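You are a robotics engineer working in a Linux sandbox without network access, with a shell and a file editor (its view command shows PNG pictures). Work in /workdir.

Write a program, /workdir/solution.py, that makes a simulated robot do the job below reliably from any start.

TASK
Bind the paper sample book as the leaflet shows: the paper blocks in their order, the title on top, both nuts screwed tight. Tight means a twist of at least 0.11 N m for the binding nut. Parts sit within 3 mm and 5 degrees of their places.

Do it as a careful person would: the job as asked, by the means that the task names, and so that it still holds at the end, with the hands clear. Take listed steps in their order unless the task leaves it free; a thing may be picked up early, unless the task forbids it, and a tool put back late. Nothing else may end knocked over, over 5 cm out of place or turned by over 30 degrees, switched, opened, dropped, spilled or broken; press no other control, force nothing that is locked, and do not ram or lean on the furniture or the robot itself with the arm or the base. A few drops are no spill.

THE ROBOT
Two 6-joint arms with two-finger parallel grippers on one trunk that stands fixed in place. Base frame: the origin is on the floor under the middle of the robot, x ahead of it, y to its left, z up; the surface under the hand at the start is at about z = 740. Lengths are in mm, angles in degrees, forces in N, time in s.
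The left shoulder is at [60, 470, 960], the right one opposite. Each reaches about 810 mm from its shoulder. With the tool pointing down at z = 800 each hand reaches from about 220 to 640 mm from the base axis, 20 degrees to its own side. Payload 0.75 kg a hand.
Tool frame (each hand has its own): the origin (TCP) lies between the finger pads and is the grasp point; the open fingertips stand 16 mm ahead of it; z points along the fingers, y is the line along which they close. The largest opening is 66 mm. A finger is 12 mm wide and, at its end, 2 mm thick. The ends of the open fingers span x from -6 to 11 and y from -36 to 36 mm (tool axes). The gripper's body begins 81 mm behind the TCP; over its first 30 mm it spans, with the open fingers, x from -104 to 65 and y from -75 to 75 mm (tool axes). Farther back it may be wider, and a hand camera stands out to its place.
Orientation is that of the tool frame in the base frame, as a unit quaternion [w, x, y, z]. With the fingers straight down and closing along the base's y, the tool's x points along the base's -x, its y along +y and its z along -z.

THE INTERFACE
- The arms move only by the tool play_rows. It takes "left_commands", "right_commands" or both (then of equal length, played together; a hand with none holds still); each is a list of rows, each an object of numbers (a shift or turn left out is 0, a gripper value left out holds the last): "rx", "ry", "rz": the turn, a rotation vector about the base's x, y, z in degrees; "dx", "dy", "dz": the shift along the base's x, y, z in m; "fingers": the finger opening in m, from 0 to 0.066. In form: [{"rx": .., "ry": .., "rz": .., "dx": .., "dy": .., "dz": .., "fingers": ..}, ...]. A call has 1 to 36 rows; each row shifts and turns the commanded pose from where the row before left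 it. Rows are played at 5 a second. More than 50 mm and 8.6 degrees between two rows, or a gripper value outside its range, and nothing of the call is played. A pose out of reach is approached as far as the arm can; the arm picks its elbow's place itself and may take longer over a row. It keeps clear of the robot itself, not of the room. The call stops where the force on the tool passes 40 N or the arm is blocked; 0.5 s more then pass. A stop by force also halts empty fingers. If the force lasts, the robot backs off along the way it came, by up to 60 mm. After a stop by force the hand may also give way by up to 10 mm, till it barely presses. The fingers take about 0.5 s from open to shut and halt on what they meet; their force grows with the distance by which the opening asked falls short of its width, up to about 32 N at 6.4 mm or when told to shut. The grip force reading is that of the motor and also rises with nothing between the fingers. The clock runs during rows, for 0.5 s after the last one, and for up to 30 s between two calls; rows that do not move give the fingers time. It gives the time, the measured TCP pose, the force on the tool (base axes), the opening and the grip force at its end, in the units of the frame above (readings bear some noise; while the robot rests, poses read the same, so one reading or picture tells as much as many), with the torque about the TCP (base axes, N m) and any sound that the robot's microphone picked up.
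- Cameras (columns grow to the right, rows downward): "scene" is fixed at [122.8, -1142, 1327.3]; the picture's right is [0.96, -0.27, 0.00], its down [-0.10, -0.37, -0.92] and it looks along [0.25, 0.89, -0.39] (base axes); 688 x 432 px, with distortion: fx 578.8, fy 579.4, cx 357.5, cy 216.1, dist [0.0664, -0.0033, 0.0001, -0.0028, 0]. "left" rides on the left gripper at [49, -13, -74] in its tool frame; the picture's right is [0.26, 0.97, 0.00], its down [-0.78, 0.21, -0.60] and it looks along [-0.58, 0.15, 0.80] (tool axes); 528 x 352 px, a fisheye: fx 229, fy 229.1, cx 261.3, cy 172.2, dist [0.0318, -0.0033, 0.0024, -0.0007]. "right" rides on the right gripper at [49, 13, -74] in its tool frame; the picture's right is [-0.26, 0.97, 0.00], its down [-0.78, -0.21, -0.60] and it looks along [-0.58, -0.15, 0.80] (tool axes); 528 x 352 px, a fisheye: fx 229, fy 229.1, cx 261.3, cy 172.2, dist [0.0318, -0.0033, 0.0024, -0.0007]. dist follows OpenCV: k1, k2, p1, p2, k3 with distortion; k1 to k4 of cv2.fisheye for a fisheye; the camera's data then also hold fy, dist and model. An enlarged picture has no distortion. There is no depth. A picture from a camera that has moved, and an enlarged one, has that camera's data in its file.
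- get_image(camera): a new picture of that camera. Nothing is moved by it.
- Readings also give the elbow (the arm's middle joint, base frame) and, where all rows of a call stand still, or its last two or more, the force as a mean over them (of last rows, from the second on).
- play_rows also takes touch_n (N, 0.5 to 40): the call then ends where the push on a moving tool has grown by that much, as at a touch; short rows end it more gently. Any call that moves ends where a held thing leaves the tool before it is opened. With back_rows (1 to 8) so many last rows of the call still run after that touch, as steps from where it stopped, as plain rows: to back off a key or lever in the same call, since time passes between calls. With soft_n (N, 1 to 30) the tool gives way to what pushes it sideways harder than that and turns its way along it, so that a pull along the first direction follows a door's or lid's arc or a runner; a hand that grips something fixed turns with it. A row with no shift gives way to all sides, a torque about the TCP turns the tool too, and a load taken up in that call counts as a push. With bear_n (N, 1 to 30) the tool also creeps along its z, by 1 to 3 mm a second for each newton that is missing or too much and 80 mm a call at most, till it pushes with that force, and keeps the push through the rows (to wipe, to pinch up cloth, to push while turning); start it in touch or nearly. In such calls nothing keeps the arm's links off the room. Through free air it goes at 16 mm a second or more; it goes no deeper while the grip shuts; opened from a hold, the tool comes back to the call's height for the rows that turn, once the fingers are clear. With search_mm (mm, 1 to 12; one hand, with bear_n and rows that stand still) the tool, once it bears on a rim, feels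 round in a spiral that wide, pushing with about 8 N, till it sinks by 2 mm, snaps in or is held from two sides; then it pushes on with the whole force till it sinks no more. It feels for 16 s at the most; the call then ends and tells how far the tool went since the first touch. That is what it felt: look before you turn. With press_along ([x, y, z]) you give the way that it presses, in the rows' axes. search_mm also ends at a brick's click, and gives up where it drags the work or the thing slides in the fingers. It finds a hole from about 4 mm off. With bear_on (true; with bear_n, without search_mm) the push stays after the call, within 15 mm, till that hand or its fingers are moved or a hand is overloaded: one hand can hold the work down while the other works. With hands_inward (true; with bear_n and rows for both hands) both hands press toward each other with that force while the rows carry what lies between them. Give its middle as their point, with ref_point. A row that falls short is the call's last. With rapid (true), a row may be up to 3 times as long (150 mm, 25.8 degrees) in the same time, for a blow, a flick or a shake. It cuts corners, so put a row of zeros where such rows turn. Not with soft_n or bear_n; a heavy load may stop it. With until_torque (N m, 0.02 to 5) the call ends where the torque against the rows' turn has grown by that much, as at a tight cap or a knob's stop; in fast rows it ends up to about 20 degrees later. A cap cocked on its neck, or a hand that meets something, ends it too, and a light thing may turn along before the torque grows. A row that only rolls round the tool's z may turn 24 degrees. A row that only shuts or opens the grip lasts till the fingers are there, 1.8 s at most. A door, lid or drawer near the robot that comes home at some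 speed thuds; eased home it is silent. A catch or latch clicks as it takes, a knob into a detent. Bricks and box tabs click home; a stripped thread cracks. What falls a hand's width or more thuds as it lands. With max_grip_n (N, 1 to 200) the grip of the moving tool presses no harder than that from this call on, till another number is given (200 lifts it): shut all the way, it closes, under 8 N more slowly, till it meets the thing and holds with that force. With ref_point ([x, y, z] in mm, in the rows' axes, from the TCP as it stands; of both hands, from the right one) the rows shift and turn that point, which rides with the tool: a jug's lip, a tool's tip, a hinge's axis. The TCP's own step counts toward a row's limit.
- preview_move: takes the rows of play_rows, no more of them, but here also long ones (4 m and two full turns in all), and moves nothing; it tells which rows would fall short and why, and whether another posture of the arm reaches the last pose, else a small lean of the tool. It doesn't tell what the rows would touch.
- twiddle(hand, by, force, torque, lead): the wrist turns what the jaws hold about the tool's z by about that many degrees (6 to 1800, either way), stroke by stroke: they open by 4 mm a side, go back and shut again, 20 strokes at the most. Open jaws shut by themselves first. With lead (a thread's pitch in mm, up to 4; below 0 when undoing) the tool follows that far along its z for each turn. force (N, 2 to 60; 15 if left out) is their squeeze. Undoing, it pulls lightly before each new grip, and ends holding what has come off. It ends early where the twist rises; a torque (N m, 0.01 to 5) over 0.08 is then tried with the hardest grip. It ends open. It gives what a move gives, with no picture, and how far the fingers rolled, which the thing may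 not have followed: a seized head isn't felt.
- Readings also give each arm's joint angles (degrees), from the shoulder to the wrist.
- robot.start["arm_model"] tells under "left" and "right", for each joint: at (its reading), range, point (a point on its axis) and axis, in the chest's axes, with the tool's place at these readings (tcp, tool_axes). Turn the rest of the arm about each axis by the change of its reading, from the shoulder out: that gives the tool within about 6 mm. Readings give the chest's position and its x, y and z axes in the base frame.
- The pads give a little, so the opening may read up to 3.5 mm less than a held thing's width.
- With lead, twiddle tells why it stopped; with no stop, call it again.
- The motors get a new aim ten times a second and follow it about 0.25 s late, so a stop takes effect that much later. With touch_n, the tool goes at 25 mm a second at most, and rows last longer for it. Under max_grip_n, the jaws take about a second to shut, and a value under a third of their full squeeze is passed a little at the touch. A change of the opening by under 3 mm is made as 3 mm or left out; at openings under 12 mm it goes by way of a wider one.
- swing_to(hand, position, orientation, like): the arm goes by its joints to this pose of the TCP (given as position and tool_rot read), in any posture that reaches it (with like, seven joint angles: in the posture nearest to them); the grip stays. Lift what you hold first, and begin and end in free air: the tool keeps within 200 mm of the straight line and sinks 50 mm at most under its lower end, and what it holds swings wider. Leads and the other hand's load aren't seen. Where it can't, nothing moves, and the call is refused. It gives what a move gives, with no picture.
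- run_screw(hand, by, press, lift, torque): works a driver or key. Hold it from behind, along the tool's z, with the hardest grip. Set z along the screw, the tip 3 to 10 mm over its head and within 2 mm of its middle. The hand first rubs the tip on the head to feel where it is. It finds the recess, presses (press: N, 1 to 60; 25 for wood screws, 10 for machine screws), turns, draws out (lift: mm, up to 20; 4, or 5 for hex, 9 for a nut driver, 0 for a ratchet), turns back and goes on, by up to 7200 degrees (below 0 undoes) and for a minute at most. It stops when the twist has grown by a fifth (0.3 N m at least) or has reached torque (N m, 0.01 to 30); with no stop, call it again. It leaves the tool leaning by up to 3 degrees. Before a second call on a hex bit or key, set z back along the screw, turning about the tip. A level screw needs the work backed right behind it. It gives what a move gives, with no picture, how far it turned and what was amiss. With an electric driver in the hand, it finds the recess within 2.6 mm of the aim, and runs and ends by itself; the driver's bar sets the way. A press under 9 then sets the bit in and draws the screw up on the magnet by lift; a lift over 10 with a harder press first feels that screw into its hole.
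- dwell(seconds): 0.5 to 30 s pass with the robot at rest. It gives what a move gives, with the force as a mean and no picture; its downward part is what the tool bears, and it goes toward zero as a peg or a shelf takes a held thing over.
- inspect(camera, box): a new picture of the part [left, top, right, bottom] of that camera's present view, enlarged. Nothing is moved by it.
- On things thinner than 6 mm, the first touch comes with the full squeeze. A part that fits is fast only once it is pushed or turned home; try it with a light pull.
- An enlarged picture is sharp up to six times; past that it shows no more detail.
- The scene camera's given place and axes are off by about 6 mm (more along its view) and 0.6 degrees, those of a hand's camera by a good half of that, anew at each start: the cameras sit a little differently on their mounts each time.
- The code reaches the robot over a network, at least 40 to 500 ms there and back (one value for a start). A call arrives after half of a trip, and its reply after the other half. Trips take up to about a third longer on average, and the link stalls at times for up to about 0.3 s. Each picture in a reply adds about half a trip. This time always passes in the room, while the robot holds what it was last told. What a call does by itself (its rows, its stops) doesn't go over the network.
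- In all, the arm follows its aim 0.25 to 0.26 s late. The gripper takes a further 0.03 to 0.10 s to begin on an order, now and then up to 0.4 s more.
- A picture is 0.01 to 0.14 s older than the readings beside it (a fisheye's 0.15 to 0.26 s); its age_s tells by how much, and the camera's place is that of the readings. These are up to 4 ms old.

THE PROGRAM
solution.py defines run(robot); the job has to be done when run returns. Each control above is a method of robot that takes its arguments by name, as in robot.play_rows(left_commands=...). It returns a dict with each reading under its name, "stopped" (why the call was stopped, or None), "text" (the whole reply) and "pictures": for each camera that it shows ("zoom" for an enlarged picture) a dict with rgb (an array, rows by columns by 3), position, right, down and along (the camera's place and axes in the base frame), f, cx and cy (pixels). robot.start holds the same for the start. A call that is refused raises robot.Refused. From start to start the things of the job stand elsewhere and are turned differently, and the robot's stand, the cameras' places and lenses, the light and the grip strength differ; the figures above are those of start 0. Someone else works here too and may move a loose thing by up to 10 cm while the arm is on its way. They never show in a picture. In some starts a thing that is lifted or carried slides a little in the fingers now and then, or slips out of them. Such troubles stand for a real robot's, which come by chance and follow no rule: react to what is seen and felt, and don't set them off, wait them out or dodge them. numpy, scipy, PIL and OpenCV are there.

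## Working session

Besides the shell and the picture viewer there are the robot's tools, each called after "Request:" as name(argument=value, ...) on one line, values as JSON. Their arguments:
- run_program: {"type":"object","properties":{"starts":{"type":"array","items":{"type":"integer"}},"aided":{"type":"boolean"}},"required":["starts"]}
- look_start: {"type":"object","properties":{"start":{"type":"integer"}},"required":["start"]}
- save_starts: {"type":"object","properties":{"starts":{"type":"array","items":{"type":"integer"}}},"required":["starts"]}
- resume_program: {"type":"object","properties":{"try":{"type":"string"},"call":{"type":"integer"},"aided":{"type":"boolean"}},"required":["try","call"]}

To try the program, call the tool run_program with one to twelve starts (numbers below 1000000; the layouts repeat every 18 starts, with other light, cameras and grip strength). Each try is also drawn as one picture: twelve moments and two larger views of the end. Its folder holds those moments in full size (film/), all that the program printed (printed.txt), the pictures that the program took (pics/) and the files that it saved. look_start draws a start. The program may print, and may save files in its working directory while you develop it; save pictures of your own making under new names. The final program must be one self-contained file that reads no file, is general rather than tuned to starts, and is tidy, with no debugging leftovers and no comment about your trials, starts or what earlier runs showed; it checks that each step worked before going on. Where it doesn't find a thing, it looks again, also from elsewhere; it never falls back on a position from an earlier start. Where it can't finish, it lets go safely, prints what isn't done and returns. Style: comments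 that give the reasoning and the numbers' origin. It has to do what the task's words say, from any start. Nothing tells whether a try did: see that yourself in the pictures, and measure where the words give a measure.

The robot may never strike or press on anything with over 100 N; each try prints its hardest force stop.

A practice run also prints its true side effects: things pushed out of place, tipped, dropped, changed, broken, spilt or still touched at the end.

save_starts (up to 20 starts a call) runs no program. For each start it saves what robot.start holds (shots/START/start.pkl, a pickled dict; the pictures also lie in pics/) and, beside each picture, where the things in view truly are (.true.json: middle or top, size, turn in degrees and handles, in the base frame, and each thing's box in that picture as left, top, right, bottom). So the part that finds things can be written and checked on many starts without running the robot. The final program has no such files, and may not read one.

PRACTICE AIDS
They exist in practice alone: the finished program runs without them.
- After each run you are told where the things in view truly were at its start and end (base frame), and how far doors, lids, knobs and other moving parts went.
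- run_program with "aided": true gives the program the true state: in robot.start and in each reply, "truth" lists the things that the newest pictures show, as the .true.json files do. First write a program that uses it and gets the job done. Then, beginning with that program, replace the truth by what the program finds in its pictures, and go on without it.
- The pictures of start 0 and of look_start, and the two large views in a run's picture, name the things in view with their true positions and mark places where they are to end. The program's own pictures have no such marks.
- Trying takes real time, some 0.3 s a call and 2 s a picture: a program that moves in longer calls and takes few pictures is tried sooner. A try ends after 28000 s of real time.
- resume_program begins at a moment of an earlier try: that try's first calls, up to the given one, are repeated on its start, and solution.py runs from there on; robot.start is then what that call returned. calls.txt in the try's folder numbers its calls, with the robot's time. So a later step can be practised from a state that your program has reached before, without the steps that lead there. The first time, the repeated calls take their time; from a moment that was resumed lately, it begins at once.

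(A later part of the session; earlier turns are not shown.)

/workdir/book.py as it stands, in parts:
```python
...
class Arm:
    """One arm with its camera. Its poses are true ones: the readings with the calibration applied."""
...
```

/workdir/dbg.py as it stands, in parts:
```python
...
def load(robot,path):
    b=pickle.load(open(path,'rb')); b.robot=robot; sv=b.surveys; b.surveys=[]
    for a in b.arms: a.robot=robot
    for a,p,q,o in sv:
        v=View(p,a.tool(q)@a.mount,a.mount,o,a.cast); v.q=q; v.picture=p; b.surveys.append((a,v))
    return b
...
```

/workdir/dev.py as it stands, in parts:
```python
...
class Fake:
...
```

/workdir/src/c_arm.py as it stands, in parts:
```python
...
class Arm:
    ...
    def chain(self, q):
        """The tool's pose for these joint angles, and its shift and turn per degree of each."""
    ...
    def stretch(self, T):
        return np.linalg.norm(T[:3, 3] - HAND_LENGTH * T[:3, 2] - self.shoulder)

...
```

View /workdir/view/a.png

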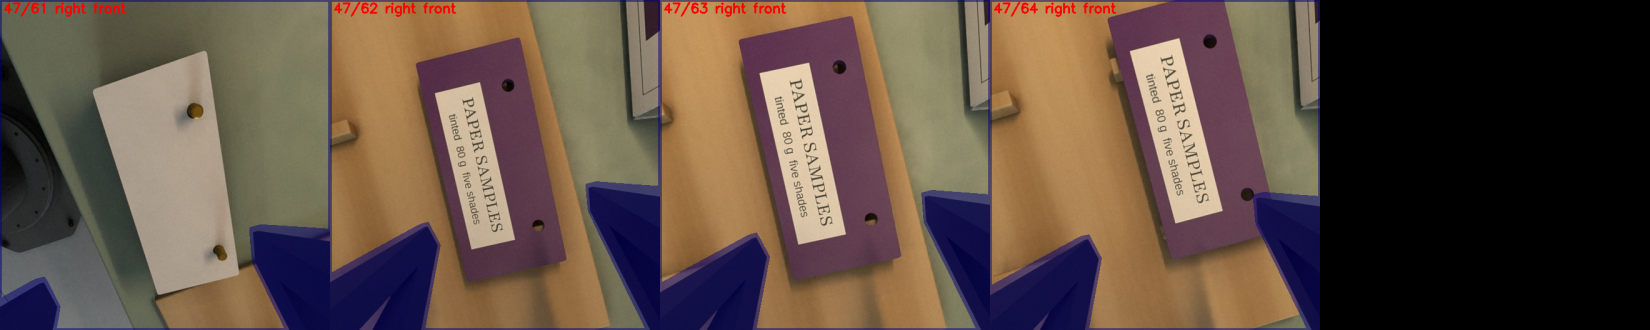

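```bash
cd /workdir && export OMP_NUM_THREADS=1; cat > d51.py <<'E'
from dev import *
st=pickle.load(open('shots/11/start.pkl','rb')); A={s:Arm(Fake(st),s) for s in('left','right')}
for run,tag in (('048_start47','front'),('042_start29','front')):
    D=pickle.load(open('runs/'+run+'/log.pkl','rb')); n=0
    print(run)
    for p in D['play']:
        if p['tag']==tag and p['side']=='right':
            a=A[p['side']]; T=a.chain(p['q'])[0]
            if T[0,3]>560:
                n+=1
                if n<26: print(p['n'],'pos',T[:3,3].round(1),'z',T[:3,2],'stretch %.0f'%a.stretch(T),'q',p['q'].round(1),'lag',None if p['qc'] is None else (p['q']-p['qc']).round(2),'F',p['F'],p['stopped'])
print(A['right'].limits)
E
python d51.py; sed -n '/the front cover/,/first nut/p' runs/042_start29/out.txt | cut -c1-200
```

```text
048_start47
16 pos [ 649.4 -251.8  856.3] z [ 0.06  0.59 -0.81] stretch 590 q [ 9.9 60.1 37.7 36.2 74.7 91.5] lag [ 0.05  1.38 -1.03 -0.72  0.6   0.98] F [-6.0, -0.6, -0.1] None
2 pos [ 649.2 -250.9  821.6] z [ 0.06  0.59 -0.8 ] stretch 586 q [ 9.9 61.9 41.  37.7 70.1 87.6] lag [-0.04  0.72 -0.3  -0.42  0.31  0.34] F [-2.2, 0.4, 1.0] None
2 pos [ 648.2 -251.4  850.3] z [ 0.05  0.59 -0.81] stretch 589 q [ 9.9 60.5 38.2 36.6 74.4 90.5] lag [-0.04  2.97 -0.34 -0.23  0.38  0.28] F [0.3, 0.8, -0.9] None
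3 pos [ 646.7 -259.9  855.4] z [ 0.1  0.6 -0.8] stretch 577 q [ 9.1 55.9 46.5 38.  69.2 85.6] lag [ 0.16  2.68 -0.29 -0.34  0.26  0.24] F [7.8, 1.6, -0.9] None
2 pos [ 647.2 -260.5  817.3] z [ 0.1  0.6 -0.8] stretch 575 q [ 9.  59.  47.8 39.1 65.7 82.8] lag [ 0.1   0.76 -0.57 -0.38  0.68  0.26] F [0.0, 0.5, 0.8] None
3 pos [ 647.3 -260.5  799.5] z [ 0.1  0.6 -0.8] stretch 575 q [ 9.  60.8 47.8 39.6 64.3 82. ] lag [ 0.06  0.85 -0.68 -0.33  0.83  0.41] F [-0.1, -0.1, 2.1] None
3 pos [ 648.9 -261.3  785.7] z [ 0.11  0.59 -0.8 ] stretch 575 q [ 9.  62.1 47.9 39.8 62.7 81. ] lag [ 0.06  0.77 -0.48 -0.51  0.49  0.35] F [0.1, -0.7, 1.0] None
3 pos [ 653.  -260.8  776.5] z [ 0.12  0.6  -0.79] stretch 577 q [ 9.  63.5 47.  40.4 61.5 80.4] lag [ 0.03  0.64 -0.27 -0.23  0.16  0.58] F [-0.6, 0.0, 3.4] None
0 pos [ 657.1 -258.2  784.3] z [ 0.13  0.61 -0.78] stretch 578 q [ 9.  63.4 46.2 41.1 61.5 78.8] lag None F [2.6, 0.4, 9.6] None
0 pos [ 653.2 -260.6  776.4] z [ 0.12  0.6  -0.79] stretch 577 q [ 9.  63.6 46.9 40.5 61.5 80.4] lag None F [-1.8, -2.2, 4.7] None
4 pos [ 653.3 -260.6  820.4] z [ 0.12  0.6  -0.79] stretch 577 q [ 9.  59.3 46.8 39.1 65.  83.2] lag [-0.06  2.65  0.27  0.04 -0.15 -0.09] F [2.4, 1.1, -2.3] None
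1 pos [ 647.5 -261.6  816.9] z [ 0.1   0.59 -0.8 ] stretch 575 q [ 9.  59.  47.9 38.8 65.5 82.8] lag [-0.03  2.53 -0.39 -0.22  0.04  0.23] F [6.2, 1.1, -1.6] None
2 pos [ 647.  -262.1  855.9] z [ 0.09  0.59 -0.8 ] stretch 578 q [ 9.  56.  46.  37.4 69.7 85.9] lag [-0.04  2.71  0.19 -0.18  0.1   0.1 ] F [2.2, 1.1, -2.6] None
042_start29
16 pos [ 647.1 -258.   855.3] z [ 0.06  0.59 -0.81] stretch 586 q [ 9.3 58.8 40.4 36.6 73.9 90. ] lag [-0.09  0.23  1.24 -0.41 -0.07  0.07] F [-5.4, -1.1, 0.8] None
2 pos [ 647.6 -253.   817.5] z [ 0.06  0.59 -0.8 ] stretch 585 q [ 9.7 62.  41.4 37.6 70.1 87.5] lag [-0.15  0.42  0.17 -0.35  0.21  0.09] F [-0.2, 0.6, 1.8] None
2 pos [ 649.6 -263.7  817. ] z [ 0.1   0.59 -0.8 ] stretch 577 q [ 8.7 59.6 46.7 38.8 66.2 83.1] lag [-0.07  2.81 -0.55 -0.36  0.64  0.12] F [7.3, 1.3, -1.3] None
3 pos [ 647.8 -262.8  797.1] z [ 0.1  0.6 -0.8] stretch 576 q [ 8.8 61.1 47.6 39.5 64.4 81.9] lag [-0.19  0.79 -0.49 -0.28  0.74  0.21] F [0.4, 0.2, 0.9] None
2 pos [ 647.8 -263.2  784.4] z [ 0.11  0.59 -0.8 ] stretch 574 q [ 8.8 61.9 48.6 40.1 62.5 80.7] lag [-0.16  0.3   0.55 -0.06  0.01 -0.05] F [-2.0, 0.7, 0.9] None
3 pos [ 650.6 -262.5  776. ] z [ 0.11  0.6  -0.8 ] stretch 576 q [ 8.8 63.5 47.1 40.4 62.3 80.7] lag [-0.16  0.21  0.48 -0.18  0.5   0.65] F [-6.2, -0.8, 5.9] None
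0 pos [ 651.9 -261.7  775.7] z [ 0.11  0.6  -0.79] stretch 577 q [ 8.9 63.8 46.6 40.5 62.2 80.6] lag None F [-6.7, -0.3, 4.1] None
4 pos [ 649.6 -262.7  792.5] z [ 0.11  0.59 -0.8 ] stretch 575 q [ 8.9 61.5 47.7 39.7 63.4 81.7] lag [-0.03  2.38  0.52 -0.01 -0.38 -0.21] F [3.4, 0.1, -2.3] None
2 pos [ 649.  -262.8  828.7] z [ 0.1   0.59 -0.8 ] stretch 576 q [ 8.8 58.2 47.1 38.5 66.8 84.5] lag [-0.05  2.58  0.45 -0.   -0.11  0.17] F [3.0, 1.2, -1.2] None
15 pos [ 648.4 -266.4  853.5] z [ 0.1   0.59 -0.8 ] stretch 578 q [ 8.5 56.2 46.2 37.7 69.5 87.4] lag [-0.07  0.51  0.72 -0.13 -0.34  0.1 ] F [-5.4, -0.9, -0.1] None
3 pos [ 648.9 -263.9  799.4] z [ 0.1   0.59 -0.8 ] stretch 576 q [ 8.7 61.  47.3 39.4 64.7 83.3] lag [-0.09  0.73 -0.74 -0.7   0.83  0.71] F [0.9, -0.3, 0.5] None
3 pos [ 648.6 -263.4  784.5] z [ 0.1  0.6 -0.8] stretch 575 q [ 8.7 62.2 48.  40.2 62.9 82. ] lag [ 0.05  0.51 -0.16 -0.5   0.35  0.45] F [0.3, 0.8, 1.1] None
4 pos [ 651.  -262.4  775.2] z [ 0.11  0.6  -0.79] stretch 576 q [ 8.8 63.7 47.  40.7 62.1 81. ] lag [ 0.1   0.45  0.45 -0.37  0.35  0.1 ] F [-5.5, -2.0, 2.8] None
0 pos [ 652.4 -262.8  775.9] z [ 0.12  0.6  -0.79] stretch 577 q [ 8.7 63.7 46.9 40.9 62.  81. ] lag None F [-4.5, 0.0, 3.5] None
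8 pos [ 650.8 -263.7  856.8] z [ 0.1   0.6  -0.79] stretch 579 q [ 8.6 56.5 45.2 38.1 69.7 87.2] lag [-0.18  2.75  0.25 -0.01  0.04  0.19] F [0.8, 0.9, -2.0] None
32 pos [ 607.5 -230.8  950.6] z [ 0.12  0.13 -0.98] stretch 596 q [22.1 50.2 31.9  4.4 88.9 -0.5] lag [ 0.13  1.05 -0.37 -0.18  0.55  0.37] F [-4.2, -1.6, -0.5] None
31 pos [ 648.3 -262.3  853.3] z [ 0.08  0.6  -0.8 ] stretch 582 q [ 8.8 57.8 43.1 37.5 71.7 87.5] lag [ 0.01  0.58  0.1  -0.11  0.25 -0.24] F [1.7, 0.0, 0.4] None
2 pos [ 649.2 -263.   817.4] z [ 0.08  0.59 -0.8 ] stretch 581 q [ 8.9 60.6 44.4 37.9 68.2 84.8] lag [-0.1   0.43 -0.09 -0.57  0.52  0.33] F [0.0, -0.1, 1.2] None
3 pos [ 651.9 -261.3  799.2] z [ 0.1   0.59 -0.8 ] stretch 580 q [ 8.9 62.2 45.  39.  65.5 82.5] lag [-0.12  0.93 -0.97 -0.61  0.86  0.47] F [0.6, -0.3, 1.2] None
3 pos [ 651.  -260.9  786.1] z [ 0.1  0.6 -0.8] stretch 578 q [ 8.9 63.  46.2 39.9 63.7 81.1] lag [-0.04  0.48 -0.07 -0.11  0.32  0.06] F [1.5, 0.1, 1.0] None
3 pos [ 653.4 -260.7  776.1] z [ 0.1  0.6 -0.8] stretch 581 q [ 8.9 64.8 44.4 39.8 63.6 81.2] lag [-0.03  0.64 -0.69 -0.12  1.06  0.74] F [-4.8, -0.8, 5.2] None
0 pos [ 653.4 -260.5  775.5] z [ 0.1  0.6 -0.8] stretch 581 q [ 8.9 64.9 44.4 39.9 63.6 81.1] lag None F [-6.0, -0.9, 4.6] None
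4 pos [ 653.5 -261.6  794.9] z [ 0.1   0.59 -0.8 ] stretch 580 q [ 8.9 62.7 44.8 39.2 64.9 82.4] lag [-0.09  2.69 -0.14  0.07 -0.14 -0.08] F [3.8, 0.8, -2.4] None
2 pos [ 652.1 -261.8  827.7] z [ 0.1   0.59 -0.8 ] stretch 580 q [ 8.9 59.6 44.5 38.1 67.9 85. ] lag [-0.02  2.73  0.09 -0.02 -0.06  0.18] F [2.0, -0.7, -2.5] None
[[-175.  175.]
 [-104.   70.]
 [   2.  178.]
 [-175.  175.]
 [-105.  126.]
 [-175.  175.]]
== threading the front cover call 408 pic 61 real 694 cpu 15
  pick miss [-1.76  0.19 -4.09 -0.27 -0.02  0.48]
  held change [-2.33  2.15  0.16  1.2  -0.16  0.85] share 0.94
  no tips
  held change [ 0.   -0.01 -0.06  0.13  0.08  0.02] share 0.93
  no tips
  held change [ 0.02  0.03  0.08 -0.21 -0.05 -0.03] share 0.92
  no tips
  held change [-0.02 -0.01  0.    0.01  0.04  0.01] share 0.93
  no tips
  pick miss [-2.06 -0.76 -4.24 -0.15  0.08  0.08]
  held change [-1.86  1.2  -0.11  0.55 -0.29  0.65] share 0.94
  no tips
  held change [-0.02  0.01 -0.01 -0.01  0.    0.  ] share 0.92
  tips [-0.46  0.4  -1.07 -0.03  0.06 -0.08] share 0.99 0.96 vis 0.28
  lower 0.4 short 5/3.5 8/1.2 8/0.8 8/0.7 7/0.6 8/0.6 8/0.5 7/0.5 5/0.3 2/0.2 2/0.3 -1/0.8 -4/3.2 -8/2.2 -12/2.1 -12/1.1 -12/0.4 -13/0.3 -13/0.2 push 2.5
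  gaps [-0.59 -0.19] off [ 0.14  0.08  0.14 -0.02] shares 0.98 0.95 [414.3    4.34 741.85  -0.02  -0.03 -90.68] tilt 0.5
== screwing on the first nut call 479 pic 74 real 835 cpu 19
```

```bash
cd /workdir; ls; wc -l src/*.py
```

```text
__pycache__
an1.py
an10.py
an11.py
an12.py
an13.py
an14.py
an2.py
an3.py
an4.py
an5.py
an6.py
an7.py
an8.py
an9.py
book.py
build.py
col.py
colblobs.pkl
colrows.pkl
d1.py
d10.py
d11.py
d12.py
d13.py
d14.py
d15.py
d16.py
d17.py
d18.py
d19.py
d2.py
d20.py
d21.py
d22.py
d23.py
d24.py
d25.py
d26.py
d27.py
d28.py
d29.py
d3.py
d30.py
d31.py
d32.py
d33.py
d34.py
d35.py
d36.py
d37.py
d38.py
d39.py
d4.py
d40.py
d41.py
d42.py
d43.py
d44.py
d45.py
d46.py
d47.py
d48.py
d49.py
d5.py
d50.py
d51.py
d6.py
d7.py
d8.py
d9.py
dbg.py
dev.py
drv_drop.py
drv_full.py
drv_layers.py
kin.py
mont.py
mounts.pkl
nl.sh
obs.pkl
pics
plot.py
runs
shots
solution.py
src
src_ctx3
src_ctx5
src_ctx6
start0
t.py
view
vis.py
   74 src/a_geom.py
  186 src/b_view.py
  316 src/c_arm.py
  208 src/d_parts.py
  171 src/e_bench.py
  298 src/f_bind.py
  284 src/g_nuts.py
   49 src/h_run.py
 1586 total
```

```bash
cd /workdir; cat src/a_geom.py src/b_view.py
```

```text
from contextlib import suppress
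from functools import cached_property, partial
from itertools import product

import cv2
import numpy as np
from scipy import ndimage
from scipy.optimize import least_squares
from scipy.spatial.transform import Rotation


class Trouble(Exception):
    """A step that cannot be done; its text says which."""


class Slipped(Trouble):
    """The thing in the hand has left it."""


# ---------------------------------------------------------------- poses
# A pose is a 4x4 matrix. Lengths are in mm and angles in degrees throughout.

def pose(axes=np.eye(3), origin=(0, 0, 0)):
    T = np.eye(4)
    T[:3, :3], T[:3, 3] = axes, origin
    return T


def shift(x=0., y=0., z=0.):
    return pose(origin=(x, y, z))


def turn(x=0., y=0., z=0.):
    return pose(cv2.Rodrigues(np.radians([x, y, z]))[0])


def inv(T):
    return pose(T[:3, :3].T, -T[:3, :3].T @ T[:3, 3])


def carry(T, points):
    return np.asarray(points, float) @ T[:3, :3].T + T[:3, 3]


def from_vector(v):
    return pose(turn(*v[3:])[:3, :3], v[:3])


def to_vector(T):
    return np.r_[T[:3, 3], Rotation.from_matrix(T[:3, :3]).as_rotvec(degrees=True)]


def difference(goal, T):
    """Shift and turn, in the base axes, that take T to the goal."""
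    return to_vector(pose(goal[:3, :3] @ T[:3, :3].T, goal[:3, 3] - T[:3, 3]))


def lying(x, y, z, yaw):
    return shift(x, y, z) @ turn(z=yaw)


def yaw_of(T):
    return np.degrees(np.arctan2(T[1, 0], T[0, 0]))


def tilt_of(T):
    return np.degrees(np.arccos(min(1., abs(T[2, 2]))))


def wrap(angle):
    return (angle + 180) % 360 - 180


DOWN = turn(x=180)      # fingers straight down, the tool's x along the x of the frame before it


# ---------------------------------------------------------------- pictures

# Colours as log(red / green) and log(blue / green), which shading leaves alone: means over many
# pictures, good to 0.03 once the camera's cast is taken off. Brass comes out as yellow.
COLOURS = {'purple': (.38, .31), 'blue': (-.28, .28), 'green': (-.43, -.45), 'white': (.04, -.04),
           'pink': (.52, .13), 'yellow': (.13, -.92), 'wood': (.22, -.35), 'table': (-.07, -.19),
           'shaded table': (-.11, -.07), 'room': (-.14, .13)}
COLOUR = {name: index + 1 for index, name in enumerate(COLOURS)}        # 0 stands for unseen


class View:
    """A picture from a hand camera, with that camera's pose as well as it is known."""

    def __init__(self, picture, camera, mount, opening, cast=0.):
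        self.rgb = picture['rgb']
        self.size = np.array(self.rgb.shape[1::-1])
        self.focal = np.array([picture['f'], picture.get('fy', picture['f'])])
        self.centre = np.array([picture['cx'], picture['cy']])
        self.fisheye = picture['dist'] if picture.get('model') == 'fisheye' else None
        self.camera, self.cast = camera, cast
        rgb = self.rgb.astype(np.float32)
        # The lens blurs in linear light, so edges are placed in that; they are picked out in
        # logarithms with most of the brightness taken off, where shadows hardly show.
        self.light = (rgb / 255) ** 2.2
        log = np.log(rgb + 8)
        self.tone = log - .8 * log.mean(2, keepdims=True)
        self.clear = np.zeros(self.rgb.shape[:2], np.uint8)
        self.clear[3:-3, 3:-3] = 1
        if self.fisheye is not None:        # its picture is a disc, of about 1.15 f
            rows, columns = np.indices(self.clear.shape)
            self.clear[np.hypot(columns - self.centre[0], rows - self.centre[1]) > 1.1 * self.focal[0]] = 0
        for side in (-1, 1):
            self.hide(camera @ inv(mount), FINGER_HULL * (1, side, 1) + (0, side * opening / 2, 0))

    @property
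    def eye(self):
        return self.camera[:3, 3]

    def hide(self, T, corners):
        """Leaves out what lies behind the convex body with these corners."""
        between = np.linspace(0, 1, 9)[:, None, None, None]
        points = carry(T, corners[:, None] * between + corners * (1 - between)).reshape(-1, 3)
        pixels = self.pixels(points[carry(inv(self.camera), points)[:, 2] > 5])
        cv2.fillConvexPoly(self.clear, cv2.convexHull(pixels.round().astype(np.int32)), 0)

    def pixels(self, points):
        p = carry(inv(self.camera), points)
        if self.fisheye is None:
            return p[..., :2] / np.maximum(p[..., 2:], 1) * self.focal + self.centre
        radius = np.hypot(p[..., 0], p[..., 1]) + 1e-9
        angle = np.arctan2(radius, p[..., 2])
        bent = np.minimum(angle, 1.5)
        bent = bent * (1 + sum(k * bent ** (2 * i + 2) for i, k in enumerate(self.fisheye)))
        return p[..., :2] * (bent / radius)[..., None] * self.focal + self.centre

    def sample(self, image, pixels, how=cv2.INTER_LINEAR):
        pixels = np.clip(pixels, -9, 9999).astype(np.float32)
        return cv2.remap(image, pixels[..., 0], pixels[..., 1], how)

    def shows(self, points):
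        return self.sample(self.clear, self.pixels(points)[None])[0] > 0

    @cached_property
    def ratios(self):
        smooth = cv2.GaussianBlur(self.tone, (0, 0), 1)
        return smooth[..., [0, 2]] - smooth[..., 1:2]

    @cached_property
    def colours(self):
        nearest = ((self.ratios[:, :, None] - np.float32(list(COLOURS.values())) - self.cast) ** 2).sum(3).argmin(2)
        return (nearest + 1).astype(np.uint8) * self.clear

    def measure_cast(self):
        """How far the camera and the light tint the picture, told by the boards: no cast makes wood
        look like anything else here, but one can make purple look pink."""
        wood = self.colours == COLOUR['wood']
        return np.median(self.ratios[wood], 0) - np.float32(COLOURS['wood']) if wood.mean() > .005 else self.cast

    def plan(self, z):
        """Where the plane at height z shows, for a grid of millimetres (columns x, rows y), and the
        base x and y of the grid's first point."""
        span = int(min(380, 1.5 * (self.eye[2] - z)))
        corner = self.eye[:2].round() - span
        x, y = np.meshgrid(corner[0] + np.arange(2 * span), corner[1] + np.arange(2 * span))
        return self.pixels(np.dstack([x, y, np.full_like(x, z)])), corner


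# An outline is an array with a row for each point on an edge: the point, the edge's direction, and
# how far above it a second edge runs that may show instead (the top of a side seen at a slant).

def line(a, b, count, rise=0):
    a, b = np.array(a, float), np.array(b, float)
    along = (np.arange(count)[:, None] + .5) / count
    return np.hstack([a + along * (b - a), np.tile([*(b - a) / np.linalg.norm(b - a), rise], (count, 1))])


def circle(centre, radius, count):
    angle = np.arange(count) * 2 * np.pi / count
    cos, sin, zero = np.cos(angle), np.sin(angle), np.zeros(count)
    return np.c_[centre + radius * np.c_[cos, sin, zero], -sin, cos, zero, zero]


def project(view, T, outline):
    """Where the outline's points show, and the directions along and across it there."""
    pixels = view.pixels(carry(T, outline[:, :3]))
    along = view.pixels(carry(T, outline[:, :3] + .1 * outline[:, 3:6])) - pixels
    along /= np.linalg.norm(along, axis=1, keepdims=True) + 1e-12
    return pixels, along, along[:, ::-1] * (-1, 1)


def find_edges(view, T, outline, reach):
    """For each point of the outline, the edge within about `reach` pixels across it: its place,
    the direction across, and how many pixels off it is (infinite if there is none)."""
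    pixels, along, across = project(view, T, outline)
    steps = np.arange(-reach - 3, reach + 3.1, .5)
    path = pixels[:, None] + steps[:, None] * across[:, None]
    fine = reach <= 3
    profile = np.mean([view.sample(view.light if fine else view.tone, path + side * along[:, None])
                       for side in (-1.5, 0, 1.5)], 0)
    slope = 2 * np.linalg.norm(ndimage.gaussian_filter1d(profile, 1.5, axis=1, order=1), axis=2)
    if fine:
        slope /= 4 * profile.mean((1, 2))[:, None] + .01       # as a contrast, like the other
    peak = np.zeros_like(slope, bool)
    peak[:, 3:-3] = (slope[:, 3:-3] >= slope[:, 2:-4]) & (slope[:, 3:-3] > slope[:, 4:-2])
    best = np.clip(np.argmax(slope * peak * np.exp(-.5 * (steps / reach) ** 2), 1), 1, len(steps) - 2)
    rows = np.arange(len(best))
    before, at, after = (slope[rows, best + k] for k in (-1, 0, 1))
    offset = steps[best] + .25 * (before - after) / np.minimum(before - 2 * at + after, -1e-9)
    found = peak[rows, best] & (at > .02) & view.shows(carry(T, outline[:, :3]))      # grain alone gives about 0.01
    return pixels + offset[:, None] * across, across, np.where(found, abs(offset), np.inf)


class Fit:
    """The pose at which an outline best matches the edges in some views.

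    `outline(eye)` gives it as seen from that place in its own frame. `spread` tells how far the
    pose may be from the guess, along and about the guess's own axes; `slack` how many mm the
    outline may lie off in the picture. `share` is the part of its visible points that met an edge.
    """

    def __init__(self, view, guess, outline, spread, slack):
        scale = view.focal[0] / np.linalg.norm(carry(guess, outline(carry(inv(guess), view.eye))[:, :3].mean(0)) - view.eye)
        reaches = np.geomspace(max(4., slack * scale), 3.5, 4).tolist() + [3, 2]
        state, prior = np.zeros(6), 1 / np.array(spread, float) ** 2
        for reach in reaches:
            T = guess @ from_vector(state)
            edges = outline(carry(inv(T), view.eye))
            places, across, off = find_edges(view, T, edges, reach)
            if reach <= 3 and edges[:, 6].any():
                upper = edges.copy()
                upper[:, 2] += edges[:, 6]
                other = find_edges(view, T, upper, reach)
                nearer = other[2] < off
                for ours, theirs in zip((edges, places, across, off), (upper, *other)):
                    ours[nearer] = theirs[nearer]
            found = np.isfinite(off)
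            points, places, across = edges[found, :3], places[found], across[found]

            def misses(s):
                return ((view.pixels(carry(guess @ from_vector(s), points)) - places) * across).sum(1)
            for step in range(4):
                miss = misses(state)
                slopes = np.array([misses(state + .01 * e) - miss for e in np.eye(6)]).T / .01
                # Neighbouring points err alike, so each counts as if it were good to reach / 2.
                weight = (2 / reach) ** 2 / (1 + (5 * miss / reach) ** 2) ** min(step + 1, 2)
                normal = slopes.T @ (slopes * weight[:, None]) + np.diag(prior)
                state = state - np.linalg.solve(normal, slopes.T @ (weight * miss) + prior * state)
        self.pose, self.covariance, self.view = guess @ from_vector(state), np.linalg.inv(normal), view
        self.outline, self.scale = edges, scale
        self.visible = view.shows(carry(self.pose, edges[:, :3]))
        near = max(1.2, .55 * scale)        # edges are bevelled
        self.matched = find_edges(view, self.pose, edges, 3.5)[2] < near      # by colour, past a shadow
        self.matched[found] |= abs(misses(state)) < near
        self.share = self.matched.sum() / max(1, self.visible.sum())

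    @cached_property
    def clarity(self):
        """From 0 to 1: how much the two sides of the outline differ. Unlike the share, it is not
        fooled by the grain of a dark close-up."""
        pixels, along, across = project(self.view, self.pose, self.outline)
        step = max(1.5, .5 * self.scale) * across
        around = np.array([a * along + b * across for a, b in product((-1, 0, 1), repeat=2)]) * max(.8, .18 * self.scale)
        one, other = (np.log(self.view.sample(self.view.rgb, pixels + side + around).mean(0) + 12) for side in (-step, step))
        return (np.minimum(np.linalg.norm(one - other, axis=1) / .35, 1) * self.visible).sum() / max(1, self.visible.sum())
```

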